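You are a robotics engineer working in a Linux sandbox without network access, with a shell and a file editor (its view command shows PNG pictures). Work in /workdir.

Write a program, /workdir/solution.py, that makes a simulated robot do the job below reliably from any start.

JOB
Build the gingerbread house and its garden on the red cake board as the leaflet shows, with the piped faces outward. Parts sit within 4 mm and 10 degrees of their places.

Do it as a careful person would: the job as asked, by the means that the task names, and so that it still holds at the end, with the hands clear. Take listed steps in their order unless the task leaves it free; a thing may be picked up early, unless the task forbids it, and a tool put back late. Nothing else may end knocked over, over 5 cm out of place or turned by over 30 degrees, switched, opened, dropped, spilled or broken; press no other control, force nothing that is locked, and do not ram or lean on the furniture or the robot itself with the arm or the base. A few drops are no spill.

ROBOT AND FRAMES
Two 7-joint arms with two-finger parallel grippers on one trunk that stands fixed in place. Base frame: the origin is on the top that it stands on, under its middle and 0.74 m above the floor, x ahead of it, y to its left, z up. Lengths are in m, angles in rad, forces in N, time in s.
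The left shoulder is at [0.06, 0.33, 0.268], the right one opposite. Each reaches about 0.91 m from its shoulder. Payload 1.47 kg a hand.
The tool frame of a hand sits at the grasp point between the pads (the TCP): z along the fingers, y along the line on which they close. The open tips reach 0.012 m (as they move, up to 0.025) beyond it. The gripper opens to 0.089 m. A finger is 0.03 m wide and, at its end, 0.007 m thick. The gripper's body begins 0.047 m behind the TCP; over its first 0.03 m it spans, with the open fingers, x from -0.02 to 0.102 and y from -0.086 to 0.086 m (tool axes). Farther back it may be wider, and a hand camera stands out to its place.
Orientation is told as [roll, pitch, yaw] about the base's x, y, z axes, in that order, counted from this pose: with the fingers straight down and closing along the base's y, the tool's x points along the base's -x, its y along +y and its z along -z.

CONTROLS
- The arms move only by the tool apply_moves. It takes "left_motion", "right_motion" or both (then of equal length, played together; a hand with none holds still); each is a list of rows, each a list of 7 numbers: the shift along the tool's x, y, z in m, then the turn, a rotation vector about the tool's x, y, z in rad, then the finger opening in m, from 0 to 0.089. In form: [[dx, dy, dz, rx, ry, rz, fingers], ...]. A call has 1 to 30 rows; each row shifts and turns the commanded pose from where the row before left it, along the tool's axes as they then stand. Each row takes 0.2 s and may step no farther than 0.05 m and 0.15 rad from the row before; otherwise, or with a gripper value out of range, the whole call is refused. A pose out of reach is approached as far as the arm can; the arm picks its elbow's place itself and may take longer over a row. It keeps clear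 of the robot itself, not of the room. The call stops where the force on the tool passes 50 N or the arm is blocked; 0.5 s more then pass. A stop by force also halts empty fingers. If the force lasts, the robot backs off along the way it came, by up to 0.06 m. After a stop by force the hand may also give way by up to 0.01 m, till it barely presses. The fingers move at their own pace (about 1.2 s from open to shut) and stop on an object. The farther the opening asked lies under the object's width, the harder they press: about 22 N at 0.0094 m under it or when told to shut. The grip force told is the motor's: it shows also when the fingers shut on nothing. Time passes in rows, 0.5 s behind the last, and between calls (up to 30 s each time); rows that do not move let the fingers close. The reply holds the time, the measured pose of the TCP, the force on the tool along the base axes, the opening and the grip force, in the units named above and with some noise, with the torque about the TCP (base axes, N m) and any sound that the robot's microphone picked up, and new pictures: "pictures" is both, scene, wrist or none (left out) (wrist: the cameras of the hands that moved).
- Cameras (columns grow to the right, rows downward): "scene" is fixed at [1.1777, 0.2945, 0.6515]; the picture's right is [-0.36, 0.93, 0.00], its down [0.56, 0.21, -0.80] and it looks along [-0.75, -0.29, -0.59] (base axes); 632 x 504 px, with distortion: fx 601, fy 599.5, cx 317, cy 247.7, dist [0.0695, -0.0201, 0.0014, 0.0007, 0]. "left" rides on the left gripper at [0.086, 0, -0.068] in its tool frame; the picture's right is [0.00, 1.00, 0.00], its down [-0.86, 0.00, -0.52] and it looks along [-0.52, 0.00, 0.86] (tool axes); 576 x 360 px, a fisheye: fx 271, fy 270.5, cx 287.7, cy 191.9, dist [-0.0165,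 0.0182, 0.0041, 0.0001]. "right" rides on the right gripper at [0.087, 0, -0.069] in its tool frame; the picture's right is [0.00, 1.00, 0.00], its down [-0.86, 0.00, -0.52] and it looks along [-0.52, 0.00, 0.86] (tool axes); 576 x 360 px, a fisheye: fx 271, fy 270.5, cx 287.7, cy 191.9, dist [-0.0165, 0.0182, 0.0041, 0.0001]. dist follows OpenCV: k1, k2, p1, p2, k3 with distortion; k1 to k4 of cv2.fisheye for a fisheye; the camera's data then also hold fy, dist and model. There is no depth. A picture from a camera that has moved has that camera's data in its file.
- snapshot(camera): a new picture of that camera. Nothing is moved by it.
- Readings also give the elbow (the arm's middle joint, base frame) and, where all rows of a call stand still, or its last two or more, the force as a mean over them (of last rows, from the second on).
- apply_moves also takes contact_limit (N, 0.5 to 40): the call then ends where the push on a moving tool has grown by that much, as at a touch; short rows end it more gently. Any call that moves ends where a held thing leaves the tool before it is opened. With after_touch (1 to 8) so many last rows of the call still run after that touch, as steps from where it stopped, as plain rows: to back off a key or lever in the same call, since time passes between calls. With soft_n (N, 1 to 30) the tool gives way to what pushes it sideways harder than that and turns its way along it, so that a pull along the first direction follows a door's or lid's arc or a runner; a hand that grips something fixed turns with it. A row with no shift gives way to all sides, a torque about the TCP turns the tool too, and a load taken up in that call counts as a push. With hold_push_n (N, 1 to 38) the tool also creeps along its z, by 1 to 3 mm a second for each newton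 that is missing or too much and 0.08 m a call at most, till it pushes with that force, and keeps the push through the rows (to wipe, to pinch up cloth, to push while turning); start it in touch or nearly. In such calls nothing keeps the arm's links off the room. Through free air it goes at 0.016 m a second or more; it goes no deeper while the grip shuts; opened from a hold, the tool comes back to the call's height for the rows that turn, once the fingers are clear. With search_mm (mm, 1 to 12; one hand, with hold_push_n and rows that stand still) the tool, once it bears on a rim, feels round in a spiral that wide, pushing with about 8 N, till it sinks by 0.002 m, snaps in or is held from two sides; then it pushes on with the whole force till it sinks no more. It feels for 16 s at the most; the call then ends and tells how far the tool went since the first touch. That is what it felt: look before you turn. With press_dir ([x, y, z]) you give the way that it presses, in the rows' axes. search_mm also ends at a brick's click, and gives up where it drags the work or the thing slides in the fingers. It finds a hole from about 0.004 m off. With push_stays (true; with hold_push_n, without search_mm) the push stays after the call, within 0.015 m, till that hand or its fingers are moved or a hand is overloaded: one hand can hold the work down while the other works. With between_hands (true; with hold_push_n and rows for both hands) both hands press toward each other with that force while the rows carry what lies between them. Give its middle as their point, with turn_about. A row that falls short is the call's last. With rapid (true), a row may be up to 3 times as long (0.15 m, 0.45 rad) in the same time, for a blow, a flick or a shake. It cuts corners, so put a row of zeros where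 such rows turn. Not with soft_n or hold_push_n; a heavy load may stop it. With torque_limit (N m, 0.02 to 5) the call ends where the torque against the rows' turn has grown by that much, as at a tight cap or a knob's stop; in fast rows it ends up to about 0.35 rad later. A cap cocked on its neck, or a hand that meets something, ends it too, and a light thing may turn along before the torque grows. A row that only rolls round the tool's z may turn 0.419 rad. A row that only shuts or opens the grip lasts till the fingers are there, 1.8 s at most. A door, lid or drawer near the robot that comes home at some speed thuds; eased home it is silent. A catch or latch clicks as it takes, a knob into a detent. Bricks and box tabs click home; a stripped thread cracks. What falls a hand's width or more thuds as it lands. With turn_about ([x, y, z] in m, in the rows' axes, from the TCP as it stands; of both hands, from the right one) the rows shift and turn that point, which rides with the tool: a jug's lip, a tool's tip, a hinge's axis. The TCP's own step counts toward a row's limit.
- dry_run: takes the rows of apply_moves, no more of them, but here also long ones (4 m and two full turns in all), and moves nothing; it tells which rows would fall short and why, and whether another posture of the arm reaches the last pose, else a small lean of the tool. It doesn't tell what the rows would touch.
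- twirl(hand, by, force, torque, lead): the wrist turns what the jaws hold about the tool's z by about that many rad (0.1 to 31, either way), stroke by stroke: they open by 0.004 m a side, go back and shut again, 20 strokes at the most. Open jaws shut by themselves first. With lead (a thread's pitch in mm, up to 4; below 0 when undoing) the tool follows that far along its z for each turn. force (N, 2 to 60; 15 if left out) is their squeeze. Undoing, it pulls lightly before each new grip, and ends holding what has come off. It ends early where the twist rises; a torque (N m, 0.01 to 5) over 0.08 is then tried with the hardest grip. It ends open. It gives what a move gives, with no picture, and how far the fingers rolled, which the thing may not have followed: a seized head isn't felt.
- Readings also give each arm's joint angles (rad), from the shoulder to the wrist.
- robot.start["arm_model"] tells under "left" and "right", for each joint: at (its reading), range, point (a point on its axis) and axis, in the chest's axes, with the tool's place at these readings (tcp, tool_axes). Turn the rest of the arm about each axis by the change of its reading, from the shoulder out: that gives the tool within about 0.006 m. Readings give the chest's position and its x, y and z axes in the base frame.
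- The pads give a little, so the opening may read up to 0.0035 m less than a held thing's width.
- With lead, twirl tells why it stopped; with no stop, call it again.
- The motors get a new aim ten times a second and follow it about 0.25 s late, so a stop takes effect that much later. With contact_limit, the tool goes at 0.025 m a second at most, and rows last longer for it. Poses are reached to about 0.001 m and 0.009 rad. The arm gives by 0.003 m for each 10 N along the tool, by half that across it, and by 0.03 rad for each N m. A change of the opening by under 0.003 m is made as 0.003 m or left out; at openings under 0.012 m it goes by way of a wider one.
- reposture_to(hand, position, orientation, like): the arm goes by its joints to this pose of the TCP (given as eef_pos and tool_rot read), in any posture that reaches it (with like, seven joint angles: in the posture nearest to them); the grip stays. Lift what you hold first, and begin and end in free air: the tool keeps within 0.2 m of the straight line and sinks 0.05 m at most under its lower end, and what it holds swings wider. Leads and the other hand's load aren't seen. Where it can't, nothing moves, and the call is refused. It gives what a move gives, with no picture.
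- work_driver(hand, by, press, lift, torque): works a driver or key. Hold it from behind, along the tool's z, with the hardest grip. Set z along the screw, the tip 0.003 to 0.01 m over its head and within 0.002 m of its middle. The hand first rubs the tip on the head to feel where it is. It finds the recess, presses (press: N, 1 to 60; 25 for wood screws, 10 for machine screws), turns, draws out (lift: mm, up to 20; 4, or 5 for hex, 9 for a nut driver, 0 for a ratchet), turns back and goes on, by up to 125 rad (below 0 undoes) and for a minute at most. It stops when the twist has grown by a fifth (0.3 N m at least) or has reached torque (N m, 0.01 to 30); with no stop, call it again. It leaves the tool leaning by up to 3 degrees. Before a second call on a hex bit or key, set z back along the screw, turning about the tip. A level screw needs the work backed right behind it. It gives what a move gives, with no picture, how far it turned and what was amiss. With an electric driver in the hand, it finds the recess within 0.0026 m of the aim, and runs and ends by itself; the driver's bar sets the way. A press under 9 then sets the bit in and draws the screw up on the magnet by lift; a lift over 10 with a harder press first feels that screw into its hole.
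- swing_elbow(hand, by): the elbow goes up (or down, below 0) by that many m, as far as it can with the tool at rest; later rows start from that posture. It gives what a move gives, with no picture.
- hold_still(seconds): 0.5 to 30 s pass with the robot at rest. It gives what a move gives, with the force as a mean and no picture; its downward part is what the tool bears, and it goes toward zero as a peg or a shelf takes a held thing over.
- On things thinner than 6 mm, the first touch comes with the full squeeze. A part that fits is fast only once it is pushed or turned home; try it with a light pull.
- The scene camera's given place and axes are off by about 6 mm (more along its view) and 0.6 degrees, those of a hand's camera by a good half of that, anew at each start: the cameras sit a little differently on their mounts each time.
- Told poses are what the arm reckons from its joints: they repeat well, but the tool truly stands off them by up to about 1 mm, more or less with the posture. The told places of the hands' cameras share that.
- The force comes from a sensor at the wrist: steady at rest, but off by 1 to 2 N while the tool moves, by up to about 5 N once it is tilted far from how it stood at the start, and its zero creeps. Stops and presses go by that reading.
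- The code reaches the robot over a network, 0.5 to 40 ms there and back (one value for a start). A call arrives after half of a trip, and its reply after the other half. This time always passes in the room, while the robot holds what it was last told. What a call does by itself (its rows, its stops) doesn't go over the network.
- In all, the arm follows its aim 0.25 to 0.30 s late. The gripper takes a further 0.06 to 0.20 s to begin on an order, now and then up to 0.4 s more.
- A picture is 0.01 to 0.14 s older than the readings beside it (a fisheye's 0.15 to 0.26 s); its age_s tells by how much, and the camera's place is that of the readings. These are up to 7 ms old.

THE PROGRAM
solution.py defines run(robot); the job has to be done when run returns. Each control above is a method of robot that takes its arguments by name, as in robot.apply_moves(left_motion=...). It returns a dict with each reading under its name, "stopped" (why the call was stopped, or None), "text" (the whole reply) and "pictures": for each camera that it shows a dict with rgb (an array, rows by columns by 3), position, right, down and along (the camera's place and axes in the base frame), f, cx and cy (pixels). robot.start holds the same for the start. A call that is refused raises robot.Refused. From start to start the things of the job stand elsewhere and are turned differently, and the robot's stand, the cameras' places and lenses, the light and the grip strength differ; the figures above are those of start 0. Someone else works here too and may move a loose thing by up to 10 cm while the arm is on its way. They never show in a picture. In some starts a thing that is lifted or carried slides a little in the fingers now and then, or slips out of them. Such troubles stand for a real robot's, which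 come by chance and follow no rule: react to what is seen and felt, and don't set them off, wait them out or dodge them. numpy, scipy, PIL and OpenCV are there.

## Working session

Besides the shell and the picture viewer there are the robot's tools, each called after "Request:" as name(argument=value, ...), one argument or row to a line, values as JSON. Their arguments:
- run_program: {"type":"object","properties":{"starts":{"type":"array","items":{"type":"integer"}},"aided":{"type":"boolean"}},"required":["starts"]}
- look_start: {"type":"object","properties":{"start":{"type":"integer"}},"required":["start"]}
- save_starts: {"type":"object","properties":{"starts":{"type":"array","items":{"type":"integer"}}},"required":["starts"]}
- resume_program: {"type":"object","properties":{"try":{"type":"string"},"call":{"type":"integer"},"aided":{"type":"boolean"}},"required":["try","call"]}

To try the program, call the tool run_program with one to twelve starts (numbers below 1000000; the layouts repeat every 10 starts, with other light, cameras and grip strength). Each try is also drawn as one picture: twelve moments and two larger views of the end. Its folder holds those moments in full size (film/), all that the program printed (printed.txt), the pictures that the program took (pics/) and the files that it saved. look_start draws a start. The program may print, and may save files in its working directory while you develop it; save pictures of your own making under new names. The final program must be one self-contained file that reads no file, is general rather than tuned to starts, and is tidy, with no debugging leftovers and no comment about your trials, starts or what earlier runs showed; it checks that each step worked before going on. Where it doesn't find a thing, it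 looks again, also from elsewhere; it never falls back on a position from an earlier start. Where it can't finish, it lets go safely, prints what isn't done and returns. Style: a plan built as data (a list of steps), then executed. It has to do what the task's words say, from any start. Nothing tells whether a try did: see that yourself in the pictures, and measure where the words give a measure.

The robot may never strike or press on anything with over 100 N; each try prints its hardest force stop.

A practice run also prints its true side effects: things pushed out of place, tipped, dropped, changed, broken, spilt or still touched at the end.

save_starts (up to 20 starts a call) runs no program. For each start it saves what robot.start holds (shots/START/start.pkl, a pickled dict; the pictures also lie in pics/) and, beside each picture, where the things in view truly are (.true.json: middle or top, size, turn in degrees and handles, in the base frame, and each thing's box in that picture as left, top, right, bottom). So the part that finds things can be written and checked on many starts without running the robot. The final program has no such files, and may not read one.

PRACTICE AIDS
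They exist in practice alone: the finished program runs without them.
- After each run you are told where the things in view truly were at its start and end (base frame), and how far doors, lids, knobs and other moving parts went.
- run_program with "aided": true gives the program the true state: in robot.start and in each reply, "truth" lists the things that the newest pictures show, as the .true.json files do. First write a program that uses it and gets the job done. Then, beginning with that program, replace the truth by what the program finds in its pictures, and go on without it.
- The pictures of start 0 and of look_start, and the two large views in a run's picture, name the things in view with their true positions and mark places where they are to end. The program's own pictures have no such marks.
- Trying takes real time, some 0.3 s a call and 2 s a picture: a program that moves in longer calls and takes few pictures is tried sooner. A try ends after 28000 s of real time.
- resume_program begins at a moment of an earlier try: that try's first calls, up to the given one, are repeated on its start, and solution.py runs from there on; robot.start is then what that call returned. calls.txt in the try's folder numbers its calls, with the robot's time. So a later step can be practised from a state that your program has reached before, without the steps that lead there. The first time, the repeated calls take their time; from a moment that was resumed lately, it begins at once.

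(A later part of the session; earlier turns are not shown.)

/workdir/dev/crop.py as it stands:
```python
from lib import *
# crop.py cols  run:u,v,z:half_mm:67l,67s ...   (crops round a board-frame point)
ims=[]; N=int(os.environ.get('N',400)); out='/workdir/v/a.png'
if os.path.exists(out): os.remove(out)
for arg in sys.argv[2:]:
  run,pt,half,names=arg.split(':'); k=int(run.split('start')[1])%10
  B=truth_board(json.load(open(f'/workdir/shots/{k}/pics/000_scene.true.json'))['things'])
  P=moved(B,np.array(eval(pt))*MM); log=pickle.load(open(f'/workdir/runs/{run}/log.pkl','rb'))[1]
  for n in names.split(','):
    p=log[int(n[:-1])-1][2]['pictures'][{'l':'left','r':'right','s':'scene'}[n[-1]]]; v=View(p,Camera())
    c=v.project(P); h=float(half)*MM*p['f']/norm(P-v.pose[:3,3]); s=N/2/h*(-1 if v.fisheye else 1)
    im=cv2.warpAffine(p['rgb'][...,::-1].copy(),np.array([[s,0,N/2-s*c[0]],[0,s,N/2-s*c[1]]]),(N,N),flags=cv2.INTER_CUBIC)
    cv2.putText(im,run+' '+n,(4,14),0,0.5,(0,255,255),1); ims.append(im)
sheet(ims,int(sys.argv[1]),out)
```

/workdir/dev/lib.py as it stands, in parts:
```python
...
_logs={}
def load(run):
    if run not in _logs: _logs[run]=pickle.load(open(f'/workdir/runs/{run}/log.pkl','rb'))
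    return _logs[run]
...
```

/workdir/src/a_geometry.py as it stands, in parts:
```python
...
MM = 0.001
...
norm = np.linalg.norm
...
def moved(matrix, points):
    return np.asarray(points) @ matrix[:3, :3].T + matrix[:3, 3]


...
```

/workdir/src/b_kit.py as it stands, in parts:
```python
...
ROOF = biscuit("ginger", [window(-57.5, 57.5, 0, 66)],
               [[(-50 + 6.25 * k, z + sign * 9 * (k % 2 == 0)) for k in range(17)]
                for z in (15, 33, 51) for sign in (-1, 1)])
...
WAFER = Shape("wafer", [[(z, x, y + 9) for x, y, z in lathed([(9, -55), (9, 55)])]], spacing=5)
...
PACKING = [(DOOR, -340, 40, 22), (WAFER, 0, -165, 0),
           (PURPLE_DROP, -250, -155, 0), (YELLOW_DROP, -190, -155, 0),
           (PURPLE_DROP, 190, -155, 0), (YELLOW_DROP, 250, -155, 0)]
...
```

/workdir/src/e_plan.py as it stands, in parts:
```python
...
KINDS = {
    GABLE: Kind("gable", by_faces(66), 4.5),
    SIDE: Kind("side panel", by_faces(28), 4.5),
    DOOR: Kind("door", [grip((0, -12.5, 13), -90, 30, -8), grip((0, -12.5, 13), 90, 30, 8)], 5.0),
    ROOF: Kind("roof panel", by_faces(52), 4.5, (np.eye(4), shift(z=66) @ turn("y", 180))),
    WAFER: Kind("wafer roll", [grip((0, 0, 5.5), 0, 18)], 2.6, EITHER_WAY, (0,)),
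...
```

Request:
run_program(
  starts=[21,22,24,25,26,27,28,29],
  aided=true,
)

```text
start 21: the program ran to its end; ended at 785 s after 407 calls; force stops 0; side effects: none; picture: runs/015_start21/film.png
truly, at the start (base frame, m): red cake board middle [0.417, 0.03, 0.02], turned 44.0 degrees; gingerbread gable middle [0.175, -0.056, 0.058], turned 44.0 degrees; gingerbread gable middle [0.515, 0.268, 0.058], turned 44.0 degrees; gingerbread roof panel middle [0.219, -0.103, 0.043], turned 44.0 degrees; gingerbread roof panel middle [0.56, 0.221, 0.043], turned 44.0 degrees; gingerbread side panel middle [0.286, -0.13, 0.036], turned 44.0 degrees; gingerbread side panel middle [0.583, 0.153, 0.036], turned 44.0 degrees; chocolate door middle [0.143, -0.176, 0.033], turned 44.0 degrees; forked tree biscuit middle [0.213, -0.199, 0.043], turned 44.0 degrees; pointed tree biscuit middle [0.266, -0.239, 0.052], turned 44.0 degrees; gingerbread fence middle [0.334, -0.173, 0.026], turned 44.0 degrees; forked tree biscuit middle [0.655, 0.222, 0.043], turned 44.0 degrees; pointed tree biscuit middle [0.693, 0.168, 0.052], turned 44.0 degrees; gingerbread fence middle [0.624, 0.103, 0.026], turned 44.0 degrees; wafer roll middle [0.531, -0.09, 0.019], turned -46.0 degrees; yellow fruit drop middle [0.386, -0.213, 0.021], turned 44.0 degrees
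truly, at the end (base frame, m): red cake board middle [0.417, 0.03, 0.02], turned 44.0 degrees; gingerbread gable middle [0.417, 0.03, 0.07], turned 44.0 degrees; gingerbread gable middle [0.359, 0.092, 0.07], turned -136.0 degrees; gingerbread roof panel middle [0.365, 0.038, 0.099], turned -46.0 degrees; gingerbread roof panel middle [0.412, 0.083, 0.099], turned 134.0 degrees; gingerbread side panel middle [0.422, 0.093, 0.048], turned 134.0 degrees; chocolate door middle [0.423, 0.024, 0.045], turned 44.0 degrees; forked tree biscuit middle [0.316, -0.009, 0.055], turned 44.0 degrees; pointed tree biscuit middle [0.316, -0.009, 0.064], turned -46.0 degrees; gingerbread fence middle [0.411, -0.094, 0.038], turned 44.0 degrees; forked tree biscuit middle [0.461, 0.13, 0.055], turned 43.0 degrees; pointed tree biscuit middle [0.461, 0.13, 0.064], turned -47.0 degrees; gingerbread fence middle [0.542, 0.03, 0.038], turned 44.0 degrees; wafer roll middle [0.389, 0.061, 0.126], turned -136.0 degrees; yellow fruit drop middle [0.431, -0.024, 0.033], turned 44.0 degrees; purple fruit drop middle [0.469, 0.014, 0.033], turned 134.0 degrees
HITCH 362 pick the part is not where it was
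HITCH 377 pick the part is not where it was
HITCH 395 pick the part is not where it was
HITCH 407 carry_out the part does not stay in its place
ace")
<run_path>.Hitch: the part does not stay in its place

real 1200 cpu 68

start 22: the program ran to its end; ended at 818 s after 429 calls; force stops 0; side effects: none; picture: runs/015_start22/film.png
truly, at the start (base frame, m): red cake board middle [0.414, 0.028, 0.02], turned 47.0 degrees; gingerbread gable middle [0.177, -0.073, 0.058], turned 47.0 degrees; gingerbread gable middle [0.498, 0.271, 0.058], turned 47.0 degrees; gingerbread roof panel middle [0.225, -0.117, 0.043], turned 47.0 degrees; gingerbread roof panel middle [0.545, 0.227, 0.043], turned 47.0 degrees; gingerbread side panel middle [0.293, -0.139, 0.036], turned 47.0 degrees; gingerbread side panel middle [0.572, 0.161, 0.036], turned 47.0 degrees; chocolate door middle [0.154, -0.194, 0.033], turned 47.0 degrees; forked tree biscuit middle [0.225, -0.213, 0.043], turned 47.0 degrees; pointed tree biscuit middle [0.279, -0.25, 0.052], turned 47.0 degrees; gingerbread fence middle [0.344, -0.18, 0.026], turned 47.0 degrees; forked tree biscuit middle [0.64, 0.234, 0.043], turned 47.0 degrees; pointed tree biscuit middle [0.681, 0.182, 0.052], turned 47.0 degrees; gingerbread fence middle [0.617, 0.113, 0.026], turned 47.0 degrees; wafer roll middle [0.535, -0.085, 0.019], turned -43.0 degrees; yellow fruit drop middle [0.398, -0.217, 0.021], turned 47.0 degrees
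truly, at the end (base frame, m): red cake board middle [0.414, 0.028, 0.02], turned 47.0 degrees; gingerbread gable middle [0.414, 0.028, 0.07], turned 47.0 degrees; gingerbread gable middle [0.352, 0.085, 0.07], turned -133.0 degrees; gingerbread roof panel middle [0.362, 0.033, 0.099], turned -43.0 degrees; gingerbread roof panel middle [0.406, 0.08, 0.099], turned 137.0 degrees; gingerbread side panel middle [0.352, 0.022, 0.048], turned -43.0 degrees; gingerbread side panel middle [0.416, 0.09, 0.048], turned 137.0 degrees; chocolate door middle [0.421, 0.023, 0.045], turned 47.0 degrees; forked tree biscuit middle [0.316, -0.017, 0.055], turned 47.0 degrees; pointed tree biscuit middle [0.316, -0.017, 0.064], turned 137.0 degrees; gingerbread fence middle [0.416, -0.096, 0.038], turned 47.0 degrees; forked tree biscuit middle [0.452, 0.13, 0.055], turned 47.0 degrees; pointed tree biscuit middle [0.452, 0.13, 0.064], turned 137.0 degrees; gingerbread fence middle [0.539, 0.036, 0.038], turned 47.0 degrees; wafer roll middle [0.383, 0.056, 0.126], turned 47.0 degrees; yellow fruit drop middle [0.431, -0.025, 0.033], turned 48.0 degrees
HITCH 359 pick the part is not where it was
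HITCH 375 pick the part is not where it was
real 1266 cpu 72

start 24: the program ran to its end; ended at 565 s after 284 calls; force stops 0; side effects: none; picture: runs/015_start24/film.png
truly, at the start (base frame, m): red cake board middle [0.462, 0.085, 0.02], turned 45.0 degrees; gingerbread gable middle [0.222, -0.007, 0.058], turned 45.0 degrees; gingerbread gable middle [0.553, 0.326, 0.058], turned 45.0 degrees; gingerbread roof panel middle [0.268, -0.053, 0.043], turned 45.0 degrees; gingerbread roof panel middle [0.599, 0.28, 0.043], turned 45.0 degrees; gingerbread side panel middle [0.335, -0.077, 0.036], turned 45.0 degrees; gingerbread side panel middle [0.624, 0.213, 0.036], turned 45.0 degrees; chocolate door middle [0.193, -0.127, 0.033], turned 45.0 degrees; forked tree biscuit middle [0.264, -0.148, 0.043], turned 45.0 degrees; pointed tree biscuit middle [0.317, -0.187, 0.052], turned 45.0 degrees; gingerbread fence middle [0.384, -0.12, 0.026], turned 45.0 degrees; forked tree biscuit middle [0.695, 0.284, 0.043], turned 45.0 degrees; pointed tree biscuit middle [0.734, 0.231, 0.052], turned 45.0 degrees; gingerbread fence middle [0.667, 0.164, 0.026], turned 45.0 degrees; wafer roll middle [0.579, -0.031, 0.019], turned -45.0 degrees; yellow fruit drop middle [0.437, -0.159, 0.021], turned 45.0 degrees
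truly, at the end (base frame, m): red cake board middle [0.462, 0.085, 0.02], turned 45.0 degrees; gingerbread gable middle [0.462, 0.086, 0.07], turned 46.0 degrees; gingerbread gable middle [0.402, 0.146, 0.07], turned -135.0 degrees; gingerbread roof panel middle [0.409, 0.093, 0.099], turned -45.0 degrees; gingerbread roof panel middle [0.455, 0.139, 0.099], turned 135.0 degrees; gingerbread side panel middle [0.4, 0.081, 0.048], turned -45.0 degrees; gingerbread side panel middle [0.464, 0.149, 0.048], turned 135.0 degrees; chocolate door middle [0.468, 0.08, 0.045], turned 45.0 degrees; forked tree biscuit middle [0.361, 0.045, 0.055], turned 45.0 degrees; pointed tree biscuit middle [0.361, 0.044, 0.064], turned -45.0 degrees; gingerbread fence middle [0.384, -0.12, 0.026], turned 45.0 degrees; forked tree biscuit middle [0.503, 0.186, 0.055], turned 45.0 degrees; pointed tree biscuit middle [0.573, 0.159, 0.026], turned -24.0 degrees; gingerbread fence middle [0.667, 0.164, 0.026], turned 45.0 degrees; wafer roll middle [0.432, 0.115, 0.126], turned -135.0 degrees; yellow fruit drop middle [0.437, -0.159, 0.021], turned 45.0 degrees
HITCH 275 put the hand was held up on its way
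HITCH 284 choose no hand can bring the part to its place
)
<run_path>.Hitch: no hand can bring the part to its place

real 886 cpu 48

start 25: the program ran to its end; ended at 780 s after 428 calls; force stops 0; side effects: none; picture: runs/015_start25/film.png
truly, at the start (base frame, m): red cake board middle [0.444, 0.07, 0.02], turned 43.0 degrees; gingerbread gable middle [0.201, -0.014, 0.058], turned 43.0 degrees; gingerbread gable middle [0.544, 0.307, 0.058], turned 43.0 degrees; gingerbread roof panel middle [0.245, -0.061, 0.043], turned 43.0 degrees; gingerbread roof panel middle [0.588, 0.26, 0.043], turned 43.0 degrees; gingerbread side panel middle [0.311, -0.088, 0.036], turned 43.0 degrees; gingerbread side panel middle [0.611, 0.192, 0.036], turned 43.0 degrees; chocolate door middle [0.168, -0.133, 0.033], turned 43.0 degrees; forked tree biscuit middle [0.238, -0.157, 0.043], turned 43.0 degrees; pointed tree biscuit middle [0.29, -0.197, 0.052], turned 43.0 degrees; gingerbread fence middle [0.359, -0.132, 0.026], turned 43.0 degrees; forked tree biscuit middle [0.684, 0.26, 0.043], turned 43.0 degrees; pointed tree biscuit middle [0.721, 0.206, 0.052], turned 43.0 degrees; gingerbread fence middle [0.651, 0.141, 0.026], turned 43.0 degrees; wafer roll middle [0.557, -0.05, 0.019], turned -47.0 degrees; yellow fruit drop middle [0.411, -0.173, 0.021], turned 43.0 degrees
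truly, at the end (base frame, m): red cake board middle [0.444, 0.07, 0.02], turned 43.0 degrees; gingerbread gable middle [0.444, 0.07, 0.07], turned 43.0 degrees; gingerbread gable middle [0.386, 0.132, 0.07], turned -137.0 degrees; gingerbread roof panel middle [0.392, 0.079, 0.098], turned -47.0 degrees; gingerbread roof panel middle [0.438, 0.123, 0.098], turned 133.0 degrees; gingerbread side panel middle [0.382, 0.069, 0.048], turned -47.0 degrees; gingerbread side panel middle [0.449, 0.133, 0.048], turned 133.0 degrees; chocolate door middle [0.449, 0.064, 0.045], turned 44.0 degrees; forked tree biscuit middle [0.343, 0.033, 0.055], turned 43.0 degrees; pointed tree biscuit middle [0.343, 0.032, 0.064], turned -47.0 degrees; gingerbread fence middle [0.437, -0.053, 0.038], turned 43.0 degrees; forked tree biscuit middle [0.488, 0.169, 0.055], turned 43.0 degrees; pointed tree biscuit middle [0.488, 0.168, 0.064], turned -47.0 degrees; gingerbread fence middle [0.568, 0.069, 0.038], turned 43.0 degrees; wafer roll middle [0.415, 0.1, 0.126], turned 43.0 degrees; yellow fruit drop middle [0.458, 0.016, 0.033], turned 44.0 degrees
HITCH 351 pick the part is not where it was
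real 1176 cpu 67

start 26: the program ran to its end; ended at 467 s after 235 calls; force stops 0; side effects: none; picture: runs/015_start26/film.png
truly, at the start (base frame, m): red cake board middle [0.451, 0.049, 0.02], turned 45.0 degrees; gingerbread gable middle [0.211, -0.044, 0.058], turned 45.0 degrees; gingerbread gable middle [0.541, 0.291, 0.058], turned 45.0 degrees; gingerbread roof panel middle [0.258, -0.09, 0.043], turned 45.0 degrees; gingerbread roof panel middle [0.587, 0.245, 0.043], turned 45.0 degrees; gingerbread side panel middle [0.325, -0.114, 0.036], turned 45.0 degrees; gingerbread side panel middle [0.613, 0.178, 0.036], turned 45.0 degrees; chocolate door middle [0.184, -0.165, 0.033], turned 45.0 degrees; forked tree biscuit middle [0.255, -0.185, 0.043], turned 45.0 degrees; pointed tree biscuit middle [0.308, -0.224, 0.052], turned 45.0 degrees; gingerbread fence middle [0.375, -0.156, 0.026], turned 45.0 degrees; forked tree biscuit middle [0.683, 0.249, 0.043], turned 45.0 degrees; pointed tree biscuit middle [0.722, 0.197, 0.052], turned 45.0 degrees; gingerbread fence middle [0.655, 0.129, 0.026], turned 45.0 degrees; wafer roll middle [0.569, -0.066, 0.019], turned -45.0 degrees; yellow fruit drop middle [0.428, -0.195, 0.021], turned 45.0 degrees
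truly, at the end (base frame, m): red cake board middle [0.451, 0.049, 0.02], turned 45.0 degrees; gingerbread gable middle [0.451, 0.05, 0.07], turned 45.0 degrees; gingerbread gable middle [0.391, 0.109, 0.07], turned -135.0 degrees; gingerbread roof panel middle [0.398, 0.057, 0.099], turned -45.0 degrees; gingerbread roof panel middle [0.445, 0.102, 0.098], turned 135.0 degrees; gingerbread side panel middle [0.388, 0.046, 0.048], turned -44.0 degrees; gingerbread side panel middle [0.454, 0.112, 0.048], turned 135.0 degrees; chocolate door middle [0.457, 0.044, 0.045], turned 45.0 degrees; forked tree biscuit middle [0.346, 0.013, 0.055], turned 45.0 degrees; pointed tree biscuit middle [0.308, -0.224, 0.052], turned 45.0 degrees; gingerbread fence middle [0.375, -0.156, 0.026], turned 45.0 degrees; forked tree biscuit middle [0.683, 0.249, 0.043], turned 45.0 degrees; pointed tree biscuit middle [0.722, 0.197, 0.052], turned 45.0 degrees; gingerbread fence middle [0.655, 0.129, 0.026], turned 45.0 degrees; wafer roll middle [0.421, 0.08, 0.126], turned 45.0 degrees; yellow fruit drop middle [0.428, -0.195, 0.021], turned 45.0 degrees
HITCH 207 put the hand was held up on its way
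HITCH 226 pick the fingers met something
HITCH 235 choose no hand can bring the part to its place
)
<run_path>.Hitch: no hand can bring the part to its place

real 738 cpu 40

start 27: the program ran to its end; ended at 836 s after 435 calls; force stops 0; side effects: none; picture: runs/015_start27/film.png
truly, at the start (base frame, m): red cake board middle [0.391, 0.023, 0.02], turned 43.0 degrees; gingerbread gable middle [0.148, -0.06, 0.058], turned 43.0 degrees; gingerbread gable middle [0.491, 0.26, 0.058], turned 43.0 degrees; gingerbread roof panel middle [0.192, -0.108, 0.043], turned 43.0 degrees; gingerbread roof panel middle [0.536, 0.213, 0.043], turned 43.0 degrees; gingerbread side panel middle [0.259, -0.135, 0.036], turned 43.0 degrees; gingerbread side panel middle [0.558, 0.145, 0.036], turned 43.0 degrees; chocolate door middle [0.115, -0.179, 0.033], turned 43.0 degrees; forked tree biscuit middle [0.185, -0.203, 0.043], turned 43.0 degrees; pointed tree biscuit middle [0.237, -0.244, 0.052], turned 43.0 degrees; gingerbread fence middle [0.307, -0.179, 0.026], turned 43.0 degrees; forked tree biscuit middle [0.631, 0.213, 0.043], turned 43.0 degrees; pointed tree biscuit middle [0.668, 0.159, 0.052], turned 43.0 degrees; gingerbread fence middle [0.599, 0.094, 0.026], turned 43.0 degrees; wafer roll middle [0.504, -0.097, 0.019], turned -47.0 degrees; yellow fruit drop middle [0.358, -0.22, 0.021], turned 43.0 degrees
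truly, at the end (base frame, m): red cake board middle [0.392, 0.023, 0.02], turned 43.0 degrees; gingerbread gable middle [0.391, 0.023, 0.07], turned 43.0 degrees; gingerbread gable middle [0.333, 0.086, 0.07], turned -137.0 degrees; gingerbread roof panel middle [0.339, 0.033, 0.098], turned -47.0 degrees; gingerbread roof panel middle [0.386, 0.077, 0.098], turned 133.0 degrees; gingerbread side panel middle [0.329, 0.023, 0.048], turned -47.0 degrees; gingerbread side panel middle [0.397, 0.086, 0.048], turned 133.0 degrees; chocolate door middle [0.397, 0.018, 0.045], turned 44.0 degrees; forked tree biscuit middle [0.29, -0.014, 0.055], turned 43.0 degrees; pointed tree biscuit middle [0.29, -0.014, 0.064], turned -47.0 degrees; gingerbread fence middle [0.384, -0.1, 0.038], turned 43.0 degrees; forked tree biscuit middle [0.436, 0.122, 0.055], turned 43.0 degrees; pointed tree biscuit middle [0.436, 0.122, 0.064], turned -47.0 degrees; gingerbread fence middle [0.516, 0.023, 0.038], turned 43.0 degrees; wafer roll middle [0.363, 0.054, 0.126], turned -136.0 degrees; yellow fruit drop middle [0.405, -0.03, 0.033], turned 43.0 degrees
HITCH 219 pick the part did not come along
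real 1233 cpu 69

start 28: the program ran to its end; ended at 736 s after 402 calls; force stops 0; side effects: none; picture: runs/015_start28/film.png
truly, at the start (base frame, m): red cake board middle [0.437, 0.067, 0.02], turned 46.0 degrees; gingerbread gable middle [0.199, -0.031, 0.058], turned 46.0 degrees; gingerbread gable middle [0.523, 0.309, 0.058], turned 46.0 degrees; gingerbread roof panel middle [0.246, -0.076, 0.043], turned 46.0 degrees; gingerbread roof panel middle [0.57, 0.264, 0.043], turned 46.0 degrees; gingerbread side panel middle [0.314, -0.099, 0.036], turned 46.0 degrees; gingerbread side panel middle [0.597, 0.198, 0.036], turned 46.0 degrees; chocolate door middle [0.174, -0.152, 0.033], turned 46.0 degrees; forked tree biscuit middle [0.245, -0.172, 0.043], turned 46.0 degrees; pointed tree biscuit middle [0.299, -0.209, 0.052], turned 46.0 degrees; gingerbread fence middle [0.365, -0.14, 0.026], turned 46.0 degrees; forked tree biscuit middle [0.666, 0.27, 0.043], turned 46.0 degrees; pointed tree biscuit middle [0.706, 0.218, 0.052], turned 46.0 degrees; gingerbread fence middle [0.64, 0.149, 0.026], turned 46.0 degrees; wafer roll middle [0.557, -0.047, 0.019], turned -44.0 degrees; yellow fruit drop middle [0.419, -0.178, 0.021], turned 46.0 degrees
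truly, at the end (base frame, m): red cake board middle [0.437, 0.067, 0.02], turned 46.0 degrees; gingerbread gable middle [0.438, 0.066, 0.07], turned 46.0 degrees; gingerbread gable middle [0.376, 0.125, 0.07], turned -133.0 degrees; gingerbread roof panel middle [0.385, 0.072, 0.099], turned -43.0 degrees; gingerbread roof panel middle [0.428, 0.12, 0.099], turned 137.0 degrees; gingerbread side panel middle [0.375, 0.062, 0.048], turned -44.0 degrees; gingerbread side panel middle [0.438, 0.13, 0.048], turned 136.0 degrees; chocolate door middle [0.443, 0.061, 0.045], turned 46.0 degrees; forked tree biscuit middle [0.338, 0.023, 0.055], turned 46.0 degrees; pointed tree biscuit middle [0.338, 0.023, 0.064], turned -44.0 degrees; gingerbread fence middle [0.437, -0.057, 0.038], turned 46.0 degrees; forked tree biscuit middle [0.475, 0.168, 0.055], turned 47.0 degrees; pointed tree biscuit middle [0.475, 0.168, 0.064], turned -44.0 degrees; gingerbread fence middle [0.561, 0.073, 0.038], turned 47.0 degrees; wafer roll middle [0.407, 0.095, 0.126], turned 48.0 degrees; yellow fruit drop middle [0.453, 0.014, 0.033], turned 46.0 degrees
real 1110 cpu 65

start 29: the program ran to its end; ended at 836 s after 450 calls; force stops 0; side effects: none; picture: runs/015_start29/film.png
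truly, at the start (base frame, m): red cake board middle [0.426, 0.045, 0.02], turned 45.0 degrees; gingerbread gable middle [0.185, -0.045, 0.058], turned 45.0 degrees; gingerbread gable middle [0.52, 0.285, 0.058], turned 45.0 degrees; gingerbread roof panel middle [0.23, -0.091, 0.043], turned 45.0 degrees; gingerbread roof panel middle [0.565, 0.238, 0.043], turned 45.0 degrees; gingerbread side panel middle [0.297, -0.117, 0.036], turned 45.0 degrees; gingerbread side panel middle [0.589, 0.171, 0.036], turned 45.0 degrees; chocolate door middle [0.156, -0.165, 0.033], turned 45.0 degrees; forked tree biscuit middle [0.226, -0.187, 0.043], turned 45.0 degrees; pointed tree biscuit middle [0.279, -0.226, 0.052], turned 45.0 degrees; gingerbread fence middle [0.346, -0.16, 0.026], turned 45.0 degrees; forked tree biscuit middle [0.661, 0.241, 0.043], turned 45.0 degrees; pointed tree biscuit middle [0.699, 0.188, 0.052], turned 45.0 degrees; gingerbread fence middle [0.631, 0.121, 0.026], turned 45.0 degrees; wafer roll middle [0.542, -0.073, 0.019], turned -45.0 degrees; yellow fruit drop middle [0.399, -0.199, 0.021], turned 45.0 degrees
truly, at the end (base frame, m): red cake board middle [0.426, 0.045, 0.02], turned 45.0 degrees; gingerbread gable middle [0.427, 0.045, 0.07], turned 45.0 degrees; gingerbread gable middle [0.367, 0.106, 0.07], turned -135.0 degrees; gingerbread roof panel middle [0.374, 0.053, 0.098], turned -46.0 degrees; gingerbread roof panel middle [0.42, 0.098, 0.098], turned 134.0 degrees; gingerbread side panel middle [0.365, 0.041, 0.048], turned -45.0 degrees; gingerbread side panel middle [0.43, 0.108, 0.048], turned 134.0 degrees; chocolate door middle [0.432, 0.04, 0.045], turned 45.0 degrees; forked tree biscuit middle [0.325, 0.005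, 0.055], turned 45.0 degrees; pointed tree biscuit middle [0.326, 0.005, 0.064], turned -46.0 degrees; gingerbread fence middle [0.422, -0.079, 0.038], turned 44.0 degrees; forked tree biscuit middle [0.468, 0.145, 0.055], turned 45.0 degrees; pointed tree biscuit middle [0.467, 0.145, 0.064], turned 135.0 degrees; gingerbread fence middle [0.55, 0.047, 0.038], turned 45.0 degrees; wafer roll middle [0.396, 0.078, 0.126], turned 44.0 degrees; yellow fruit drop middle [0.441, -0.009, 0.033], turned 45.0 degrees
HITCH 182 pick the fingers did not close on the part
HITCH 199 pick the fingers did not close on the part
HITCH 396 pick the part is not where it was
real 1291 cpu 76
```

```bash
cd /workdir && cat > lr <<'E'
#!/bin/bash
# lr run first last : log lines by call number
awk -v a=$2 -v b=$3 '{ if (match($0,/^\[ *[0-9]+/)) n=substr($0,2,RLENGTH-1)+0; if (n>=a && n<=b) print }' /workdir/runs/$1/log.txt | grep -v -E '^  |^$|Traceback' | sed "$([ -n "$Q" ] || echo 's/ q \[[^]]*\]//;') s/  */ /g; s/apply //; s/\[ /[/g; s/ \]/]/g; s/^\[\([0-9]*\) [0-9.]*\]/\1/; s/fit .* \(\[[^]]*\] |\)/fit \1/" | cut -c1-${W:-200}
E
chmod +x lr; W=260 ./lr 015_start24 270 284; echo; W=260 ./lr 015_start26 202 235; echo; W=260 ./lr 015_start27 215 232
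```

```text
270 fit [-0.1 0.2 -0. 0.2 0.2 -0.1] | white:0.93/436,0.92/463,0.94/548 point:0.95/80,0.75/79,0.79/117
271 l 11 c3 [295.3 -84.2 82.3] F [0.8 -0.6 -0.2] w 42.0 0.1 
272 l 1 [295.3 -84.2 82.2] F [0.7 -0.6 -0.1] w 27.6 8.5 
273 l 1 [295.3 -84.2 82.2] F [0.8 -0.8 -0.] w 27.6 8.3 
274 l 3 [295.3 -84.1 96.5] F [0.6 -0.4 -0.6] w 27.6 8.5 
275 l 17 [164.4 -3. 179.8] F [0.6 0.1 -0.] w 24.0 0.1 stopped in row 14 (left hand): the held thing left the tool; the commanded pose is now the measured one 
275 HITCH in put the hand was held up on its way
276 l 1 [164.5 -3. 179.9] F [0.9 -0.2 -0.1] w 32.0 0.1 
277 l 1 [164.5 -3.1 179.9] F [0.8 -0.3 -0.3] w 32.0 0.0 
278 l 9 [173.6 2.2 229.6] F [0.6 -0.1 -0.4] w 32.0 0.1 
279 l 21 [250.9 49.2 207.2] F [0.6 -0.4 -0.4] w 88.8 0.0 
280 l 8 c3 [250.5 49.1 170.3] F [0.4 -0.1 -0.4] w 88.8 0.0 
281 fit [0.1 -0.2 0. 0.2 0.2 -0.2] | white:0.83/307,0.93/462,0.93/550 gable:0.90/10,0.75/80,0.85/71
281 INSPECT gab:0.80/161/1.0/1 gab:0.68/75/1.4/4 sid:0.40/55/6.0/7 sid:0.74/95/1.0/1 doo:0.68/111/2.0/4 roo:0.87/739/0.9/1 roo:0.64/373/1.3/3 waf:0.79/136/0.2/0 for:0.88/72/2.4/3 for:0.83/235/1.3/3 poi:0.89/109/0.8/1
282 locate 1.1 s 0.8434782608695652 [168.7 -11.7 23.4 76.2 -50.8 -55.1]
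283 l 11 [129.8 -27.8 125.1] F [0.8 -0.4 -0.3] w 88.8 0.0 
284 locate 0.9 s 0.8706896551724138 [169.6 -11.2 23.3 76.8 -50.4 -56.]
284 FOUND pointed tree [169.6 -11.2 23.3 76.8 -50.4 -56.]
284 HITCH in choose no hand can bring the part to its place
<run_path>.Hitch: no hand can bring the part to its place

202 fit [-0.4 -0. -0.2 0.3 0.3 0.1] | white:0.91/217,0.00/0,0.93/616 forke:0.88/95,0.00/0,0.84/75
203 l 10 c3 [-305.2 -24.4 69.7] F [-0.2 -0.1 -0.1] w 52.1 0.0 
204 l 1 [-305.2 -24.5 69.9] F [0.1 0.1 0.9] w 36.7 6.4 
205 l 1 [-305.3 -24.4 69.9] F [-0.2 -0.1 0.6] w 36.7 6.8 
206 l 3 [-305.9 -24.3 84.] F [-0.1 0.1 -0.3] w 36.7 6.4 
207 l 13 [-99.9 42.2 120.] F [-0.1 0. 0.] w 34.1 0.1 stopped in row 13 (left hand): the held thing left the tool; the commanded pose is now the measured one 
207 HITCH in put the hand was held up on its way
208 l 1 [-100.1 42.2 120.] F [-0.1 0.1 0.1] w 42.0 0.1 
209 l 1 [-100.1 42.2 120.] F [-0.2 -0.1 0.2] w 42.0 0.1 
210 l 9 [-99.8 41.9 171.2] F [-0.4 0.1 0.] w 42.0 0.2 
211 l 15 [250.1 49.8 182.3] F [-0.4 0. -0.3] w 88.3 0.0 
212 l 3 c3 [250.1 50.3 169.6] F [-0.4 0. 0.] w 88.3 0.0 
213 r 30 [-207.3 -218.5 152.4] F [-0.3 -0.4 -0.4] w 88.8 0.1 
214 r 1 [-190.1 -195.3 149.2] F [-0.2 -0.2 -0.2] w 88.8 0.0 
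215 repos r 0 [-190.4 -195. 148.8] F [-0.1 -0.7 -0.1] w 88.8 0.0 
216 fit [0.3 0.1 -0. 0. -0.1 0.1] | white:0.81/499,0.89/499,0.92/616 gable:1.00/21,0.84/74,0.83/78
216 INSPECT gab:0.86/173/0.6/1 gab:0.67/72/1.3/3 sid:0.76/45/3.0/3 sid:0.64/106/0.8/2 doo:0.70/111/1.2/4 roo:0.91/755/1.3/1 roo:0.65/393/1.4/4 waf:0.88/136/1.0/1
217 locate 0.5 s 0.4645669291338583 [-112.1 55. 21.9 2.2 8.1 78.]
218 l 15 [-108.4 57.4 172.1] F [-0.1 0.1 0.2] w 88.3 0.1 
219 l 10 c3 [-108. 57.1 125.4] F [-0.1 -0.1 -0.1] w 88.3 0.0 
220 locate 1.4 s 0.8536585365853658 [-99.2 42.7 22.5 -11.3 -0.5 -1.3]
220 FOUND forked tree [-99.2 42.7 22.5 -11.3 -0.5 -1.3]
221 l 16 [250.5 50. 170.7] F [-0.4 -0.2 -0.3] w 88.3 0.0 
222 move right [0. -0. 60.1 127.3 -127.3 -0.] [0. 0. 0. 0. 0. 0.]
223 r 10 [-98.9 63.2 125.6] F [-0. -0.6 -0.5] w 52.1 0.0 
224 r 1 c3 [-100.1 62.4 124.1] F [-0.2 -0.5 -0.2] w 52.1 0.1 
225 fit [-0.6 0.1 0.1 -0.7 0.3 0.7] | white:0.81/500,0.92/392,0.93/612 forke:0.00/0,0.92/96,0.76/68
226 r 10 c3 [-99.7 57.4 97.6] F [-1. -0.3 0.1] w 52.1 0.0 TOUCH row 8 
226 HITCH in pick the fingers met something
227 r 1 [-100.1 57.4 97.9] F [-2.1 -0.2 0.5] w 59.5 0.1 
228 r 1 [-100. 57.5 98.] F [-1.9 -0.1 0.5] w 59.5 0.0 
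229 r 9 [-99.2 68.7 147.1] F [-0.6 -0.5 -0.3] w 59.5 0.1 
230 r 10 [-190. -194.8 147.5] F [-0.5 -0.9 -0.1] w 88.8 0.1 
231 fit [0.4 0.7 -0. -0.2 -0.2 0.] | white:0.81/499,0.93/485,0.93/613 gable:0.90/21,0.83/76,0.87/75
231 INSPECT gab:0.85/172/0.9/1 gab:0.75/88/1.0/3 sid:0.55/47/3.1/3 sid:0.68/104/0.8/2 doo:0.68/114/1.0/4 roo:0.91/748/1.3/0 roo:0.68/400/1.9/4 waf:0.85/136/1.3/1
232 locate 0.5 s 0.7914110429447853 [-99.8 42.3 22.3 -12.4 0.3 -0.5]
233 l 15 [-99.6 49.6 162.2] F [-0.3 0.1 0.] w 88.3 0.1 
234 l 8 c3 [-99.9 49.5 125.4] F [0. 0.3 0.1] w 88.3 0.1 
235 locate 0.8 s 0.8125 [-99.3 42.6 21.9 -12.1 -0.3 -0.4]
235 FOUND forked tree [-99.3 42.6 21.9 -12.1 -0.3 -0.4]
235 HITCH in choose no hand can bring the part to its place
<run_path>.Hitch: no hand can bring the part to its place

215 fit [-0.7 0.7 -0.2 0.3 0.2 -0.3] | white:0.93/201,0.00/0,0.97/609 forke:1.00/95,0.00/0,0.89/45
216 l 10 c3 [-305.4 -24.5 69.9] F [-1. 0.1 -0.3] w 51.5 0.1 
217 l 1 [-305.4 -24.6 69.9] F [-1.1 0.2 -0.1] w 36.7 8.2 
218 l 1 [-305.4 -24.6 69.9] F [-0.9 0.2 0.] w 36.7 8.1 
219 l 3 [-305.4 -24.1 83.8] F [-1. 0.1 -0.3] w 32.5 0.2 stopped in row 3 (left hand): the held thing left the tool; the commanded pose is now the measured one 
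219 HITCH in pick the part did not come along
220 l 1 [-305.7 -24. 83.8] F [-1.1 0.2 -0.4] w 41.5 0.0 
221 l 1 [-305.7 -24. 83.8] F [-1.1 0.2 -0.5] w 41.5 0.1 
222 l 9 [-305.8 -24.2 134.3] F [-1. 0.1 -0.4] w 41.5 0.1 
223 l 20 [248.9 52.1 170.6] F [-1.9 -0.4 0.] w 88.7 0.0 
224 r 29 [-189.3 -195.2 149.6] F [-1.7 1.3 -0.5] w 88.7 0.1 
225 repos r 0 [-189. -195.1 149.5] F [-1.5 1.4 -0.3] w 88.7 0.1 
226 fit [-0.2 -0.2 0. 0.4 -0. -0.1] | white:0.84/500,0.91/493,0.97/605 gable:0.90/21,0.86/73,0.86/58
226 INSPECT gab:0.87/152/0.9/1 gab:0.71/96/1.7/4 sid:0.48/46/3.2/6 sid:0.83/114/0.7/1 doo:0.70/99/2.1/2 roo:0.91/761/1.5/1 roo:0.63/352/1.3/3 waf:0.82/137/0.9/1
227 locate 0.5 s 0.927536231884058 [-305.3 -21.8 9.1 0.9 0.4 -3.2]
228 r 29 [-918.5 -378.3 198.7] F [-0.7 0.4 -0.5] w 88.7 0.0 
229 swing r 0 [-918.8 -377.6 198.6] F [-0.6 0.5 -0.4] w 88.7 0.0 
230 repos r 0 [-919. -377.8 198.5] F [-0.9 0.4 -0.8] w 88.7 0.1 
231 l 19 [-303.9 -22.7 161.8] F [-0.6 -0.1 0.] w 88.7 0.0 
232 l 8 c3 [-305.9 -22.2 125.2] F [-0.8 -0.2 -0.3] w 88.7 0.0 
```

```bash
cd /workdir/dev && N=320 python crop.py 4 "015_start24:(150,-20,26):80:281l,281r,281s,284l" "015_start26:(-100,42,50):70:216r,216s,220l,225r" "015_start27:(-305,-25,40):70:215l,226r,226s,233l"; cd ..; ./lr 015_start29 178 184;  ./lr 015_start29 195 200; grep -B1 -A12 "not where it was" runs/015_start2*/log.txt | grep -E "fit|HITCH|locate|FOUND" | grep -v gable | sed 's/runs.015_start//; s/.log.txt//; s/  */ /g; s/fit .*|/fit/' | cut -c1-150; grep -h FOUND runs/015_start2[1259]/log.txt
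```

```text
178 r 1 c3 [-0.3 -164.2 67.2] F [0.2 -0.4 -0.3] w 31.7 0.1 
179 fit [-0.4 -0.2 -0.4 -0.2 0.2 0.1] | white:0.80/501,0.93/417,0.94/397 wafer:0.69/32,0.47/62,0.97/35
180 r 7 c3 [-0.4 -164.2 40.2] F [0.3 -0.4 -0.] w 31.7 0.1 
181 r 1 [-0.5 -164.4 40.1] F [0. -0.3 -0.2] w 14.7 10.6 
182 r 1 [-0.5 -164.4 40.] F [0. -0.3 -0.1] w 20.5 0.7 stopped in row 1 (right hand): the held thing left the tool; the commanded pose is now the measured one 
182 HITCH in pick the fingers did not close on the part
183 r 1 [-0.4 -164.3 40.] F [0.1 -0.3 -0.2] w 28.2 0.0 
184 r 1 [-0.4 -164.3 40.] F [0.1 -0.1 -0.2] w 28.2 0.0 
195 r 1 c3 [-0.3 -163.4 64.7] F [0. -0.4 -0.2] w 31.7 0.0 
196 fit [-0.4 -1.1 -0.1 -0.2 0.1 -0.1] | white:0.81/500,0.94/412,0.93/381 wafer:0.78/32,0.41/61,0.97/35
197 r 7 c3 [-1.3 -163.5 38.2] F [0.4 -0.5 -0.] w 31.7 0.1 
198 r 1 [-1.2 -163.7 38.4] F [-0.1 -0.8 -0.] w 16.0 1.2 
199 r 1 [-1.3 -163.7 38.4] F [0. -0.7 -0.] w 15.7 0.8 
199 HITCH in pick the fingers did not close on the part
200 r 1 [-1.3 -163.7 38.3] F [0.2 -0.2 -0.1] w 23.7 0.0 
21-[362 682.4] fit white:0.80/349,1.00/9,0.94/433 purpl:0.00/34,0.68/34,0.54/28
21:[362 682.4] HITCH in pick the part is not where it was
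21-[368 691.6] locate 0.2 s 0.6039603960396039 [-249.9 -153.2 9.4 0.5 -1.1 10.6]
21-[372 705.1] locate 0.3 s 0.7258064516129032 [-249.8 -153.1 9.2 1.4 -1.2 6.4]
21-[372 705.1] FOUND purple drop [-249.8 -153.1 9.2 1.4 -1.2 6.4]
21-[377 718.6] fit white:0.79/351,0.90/248,0.93/432 purpl:0.00/28,0.78/32,0.65/26
21:[377 718.6] HITCH in pick the part is not where it was
21-[384 730.5] locate 0.2 s 0.6842105263157895 [-249.9 -153.1 9.4 0.7 -0.7 -40.7]
21-[395 759.2] fit white:0.82/352,0.00/0,0.93/432 purpl:0.00/32,0.76/33,0.62/26
21:[395 759.2] HITCH in pick the part is not where it was
21-[402 770.7] locate 0.3 s 0.594059405940594 [-249.8 -152.5 9. 1.8 -2.1 -22.4]
22-[359 681.0] fit white:0.83/352,0.62/8,0.93/459 purpl:0.26/34,0.62/34,0.56/25
22:[359 681.0] HITCH in pick the part is not where it was
22-[365 690.6] locate 0.3 s 0.7525773195876289 [-249.9 -153.3 9.3 0.3 0.5 -57. ]
22-[370 706.6] locate 0.3 s 0.7580645161290323 [-249.6 -153.8 9.1 1.3 0.5 -57.2]
22-[375 719.6] fit white:0.83/350,0.82/28,0.92/460 purpl:0.07/27,0.59/34,0.68/28
22:[375 719.6] HITCH in pick the part is not where it was
22-[382 730.3] locate 0.3 s 0.6736842105263158 [-249.6 -152.6 9. 1.4 0.8 -49.5]
25-[351 649.0] fit white:0.97/31,0.00/0,0.89/55 purpl:0.36/28,0.00/0,0.56/34
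25:[351 649.0] HITCH in pick the part is not where it was
25-[360 669.0] locate 0.1 s 0.5106382978723404 [ 188.8 -155.5 9.3 -0.1 0.5 -13.3]
25-[362 673.1] locate 0.1 s 0.6373626373626373 [ 189.4 -154.7 9.3 1. 0.9 -28.3]
29-[396 738.0] fit white:0.85/352,0.91/266,0.95/479 purpl:0.00/34,0.00/34,0.00/22
29:[396 738.0] HITCH in pick the part is not where it was
29-[402 748.0] locate 0.2 s 0.7205882352941176 [-236.9 -66.7 19.4 15.8 119.6 119.2]
[372  705.1]   FOUND purple drop [-249.8 -153.1    9.2    1.4   -1.2    6.4]
[389  745.0]   FOUND purple drop [-249.8 -153.1    9.2    1.3   -1.1  -29.9]
[407  785.3]   FOUND purple drop [-249.6 -152.7    8.8    2.6   -2.2  -16.8]
[370  706.6]   FOUND purple drop [-249.6 -153.8    9.1    1.3    0.5  -57.2]
[387  744.9]   FOUND purple drop [-249.1 -154.1    8.9    2.     0.5  -41.7]
[362  673.1]   FOUND purple drop [ 189.4 -154.7    9.3    1.     0.9  -28.3]
[191  366.2]   FOUND wafer roll [  -0.2 -164.5    8.4   -1.     0.1    0.5]
[208  398.7]   FOUND wafer roll [  -0.2 -164.6    9.1    0.1    1.     1.2]
[408  763.9]   FOUND purple drop [-234.2  -57.9    9.8   -0.6   -0.1  -22.2]
```

View /workdir/v/a.png

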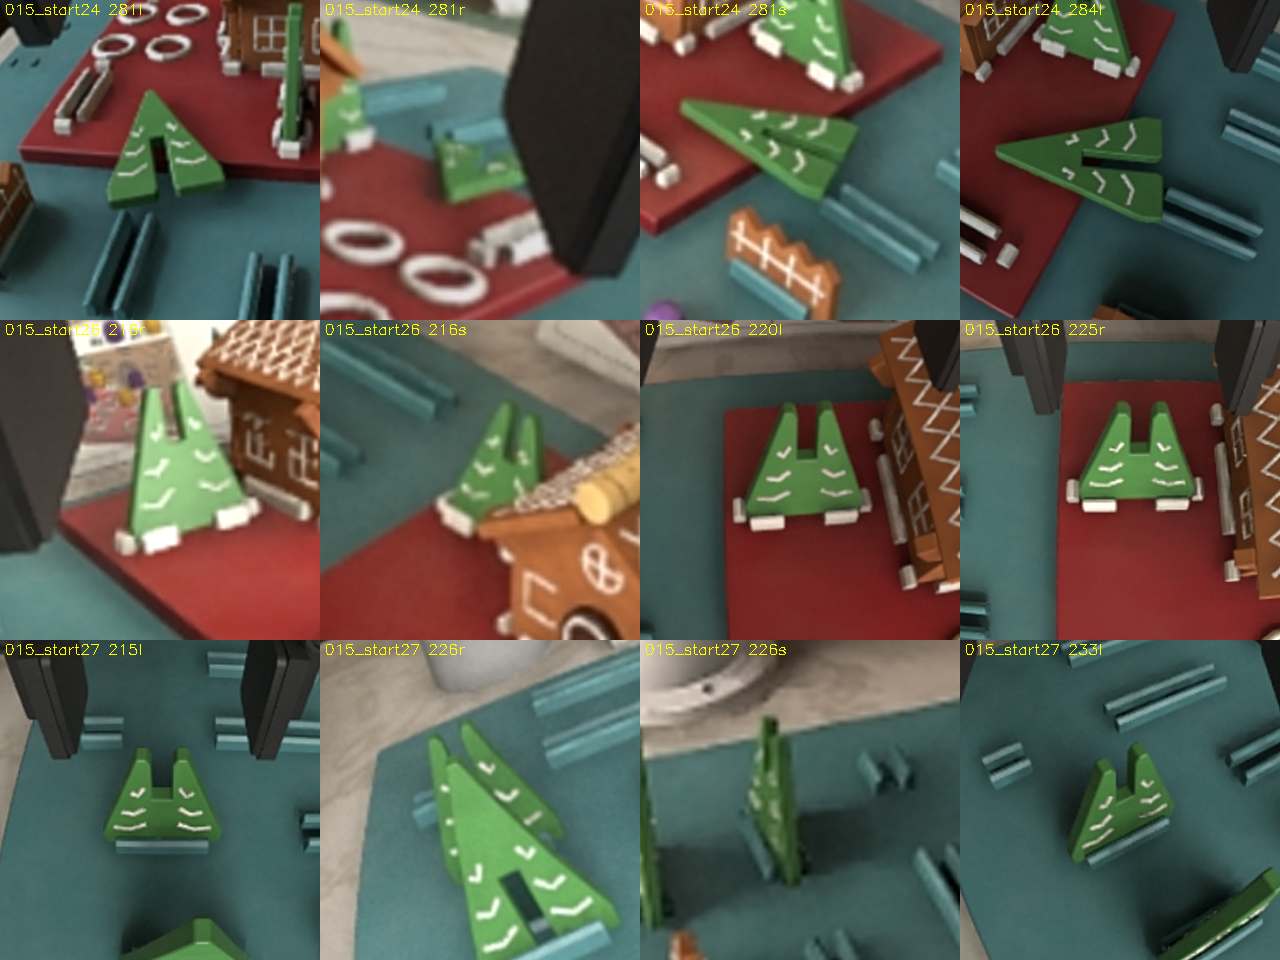

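```bash
cd /workdir/dev && cat > scan.py <<'E'
# scan.py runs... : true in-hand offsets (tool frame) of held parts against the nominal grip, where they change
from lib import *
import lib
for run in sys.argv[1:]:
    try: start,log=load(run)
    except Exception as e: continue
    out=[]; last={}
    for n,(c,a,r) in enumerate(log,1):
        if isinstance(r,str) or 'state' not in a or 'truth' not in r: continue
        st=a['state']; th=r['truth']
        for k in st['loads']:
            if k is None: continue
            shape=PACKING[k][0]; P=moved(st['poses'][k],shape.corners); c=(P.min(0)+P.max(0))/2
            t=min([t for t in th if KINDS[shape].name.split()[0] in t['name']] or th,key=lambda t:norm(np.array(t['centre'])-c)); d=(np.array(t['centre'])-c)@st['board'][:3,:3]/MM
            if 1.7<norm(d)<25 or (norm(d)<25 and t['tilt']>1 and shape not in (ROOF,WAFER)): out.append('%d %s %s t%d'%(n,KINDS[shape].name[:4],' '.join('%.0f'%x for x in d),t['tilt']))
    print(run,' | '.join(out)); lib._logs.clear()
E
python scan.py $(ls ../runs | grep -E '^015'); cd ..; grep -h "TOUCH" runs/015*/log.txt | wc -l; for r in runs/015*; do echo -n "$r "; awk '/STEP/{s=$0; sub(/.*STEP/,"",s)} /TOUCH/{c[s]++} END{for(k in c) printf "%s:%d;",k,c[k]; print ""}' $r/log.txt; done; grep -h "BOARD" runs/015*/log.txt | wc -l;  grep "BOARD" runs/015*/log.txt | head -5; grep -o "heard[^}]*" runs/015*/log.txt | sort | uniq -c
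```

```text
015_start21 37 gabl 1 -1 2 t0 | 39 gabl 1 -1 2 t0 | 43 gabl 1 -1 2 t0 | 58 gabl 1 -1 -4 t0 | 60 gabl 1 -1 -4 t0 | 312 fenc 1 -1 -1 t0
015_start22 272 poin -2 -0 0 t0
015_start24 81 side 1 -1 -7 t0 | 83 side 1 -0 -6 t0 | 123 door -1 -2 -0 t0 | 142 roof -2 0 -0 t55 | 166 roof 0 -2 1 t43 | 208 fork -1 -2 0 t0 | 260 poin -1 -1 -0 t0
015_start25 183 wafe 1 -1 1 t90 | 376 purp 1 0 1 t2
015_start26 
015_start27 129 door 1 -1 -4 t0 | 133 door 0 -1 -3 t0 | 142 door -0 -1 -3 t1 | 157 roof 4 -4 -3 t55 | 159 roof 5 -3 -3 t55 | 352 fenc 1 -1 -2 t0
015_start28 100 side -0 1 1 t0 | 140 roof -1 2 0 t55 | 142 roof -1 2 -0 t55 | 182 wafe -0 1 2 t90 | 184 wafe 0 0 2 t90
015_start29 85 side 0 -2 1 t0 | 220 wafe -0 1 1 t89 | 327 fenc -1 -1 -2 t0 | 345 fenc 1 -1 -1 t0
40
runs/015_start21  back right drop:1; door:1; front gable:1; right pointed tree:1;
runs/015_start22  back left drop:1; front right drop:1;
runs/015_start24  back gable:1; right forked tree:1;
runs/015_start25  front left drop:1; left forked tree:1; door:1; front right drop:1; right pointed tree:1;
runs/015_start26  left forked tree:1;
runs/015_start27  front left drop:1; back right drop:1; left side panel:1; back gable:1; left forked tree:1; door:4; front gable:1; back left drop:1; right forked tree:1; front right drop:1;
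runs/015_start28  back right drop:1; left forked tree:1; right fence:1; front gable:1; back left drop:2; front right drop:1;
runs/015_start29  back right drop:2; back gable:1; door:2; back left drop:1;
7
runs/015_start21/log.txt:[ 37   84.9]    BOARD [-0.52  1.23 -0.    0.   -0.    2.05] (np.float64(0.823940381928272), 2147)
runs/015_start21/log.txt:[ 98  195.3]    BOARD [ 0.66  0.82 -0.    0.   -0.   -6.16] (np.float64(0.8835227272727273), 1760)
runs/015_start21/log.txt:[135  279.1]    BOARD [ 0.13 -1.71 -0.   -0.   -0.    3.22] (np.float64(0.8644388398486759), 1586)
runs/015_start21/log.txt:[202  396.8]    BOARD [ 0.82  1.08  0.   -0.    0.   -8.42] (np.float64(0.9066666666666666), 1050)
runs/015_start21/log.txt:[248  484.5]    BOARD [ 0.86  0.95  0.   -0.   -0.   -9.68] (np.float64(0.9275653923541247), 994)
```

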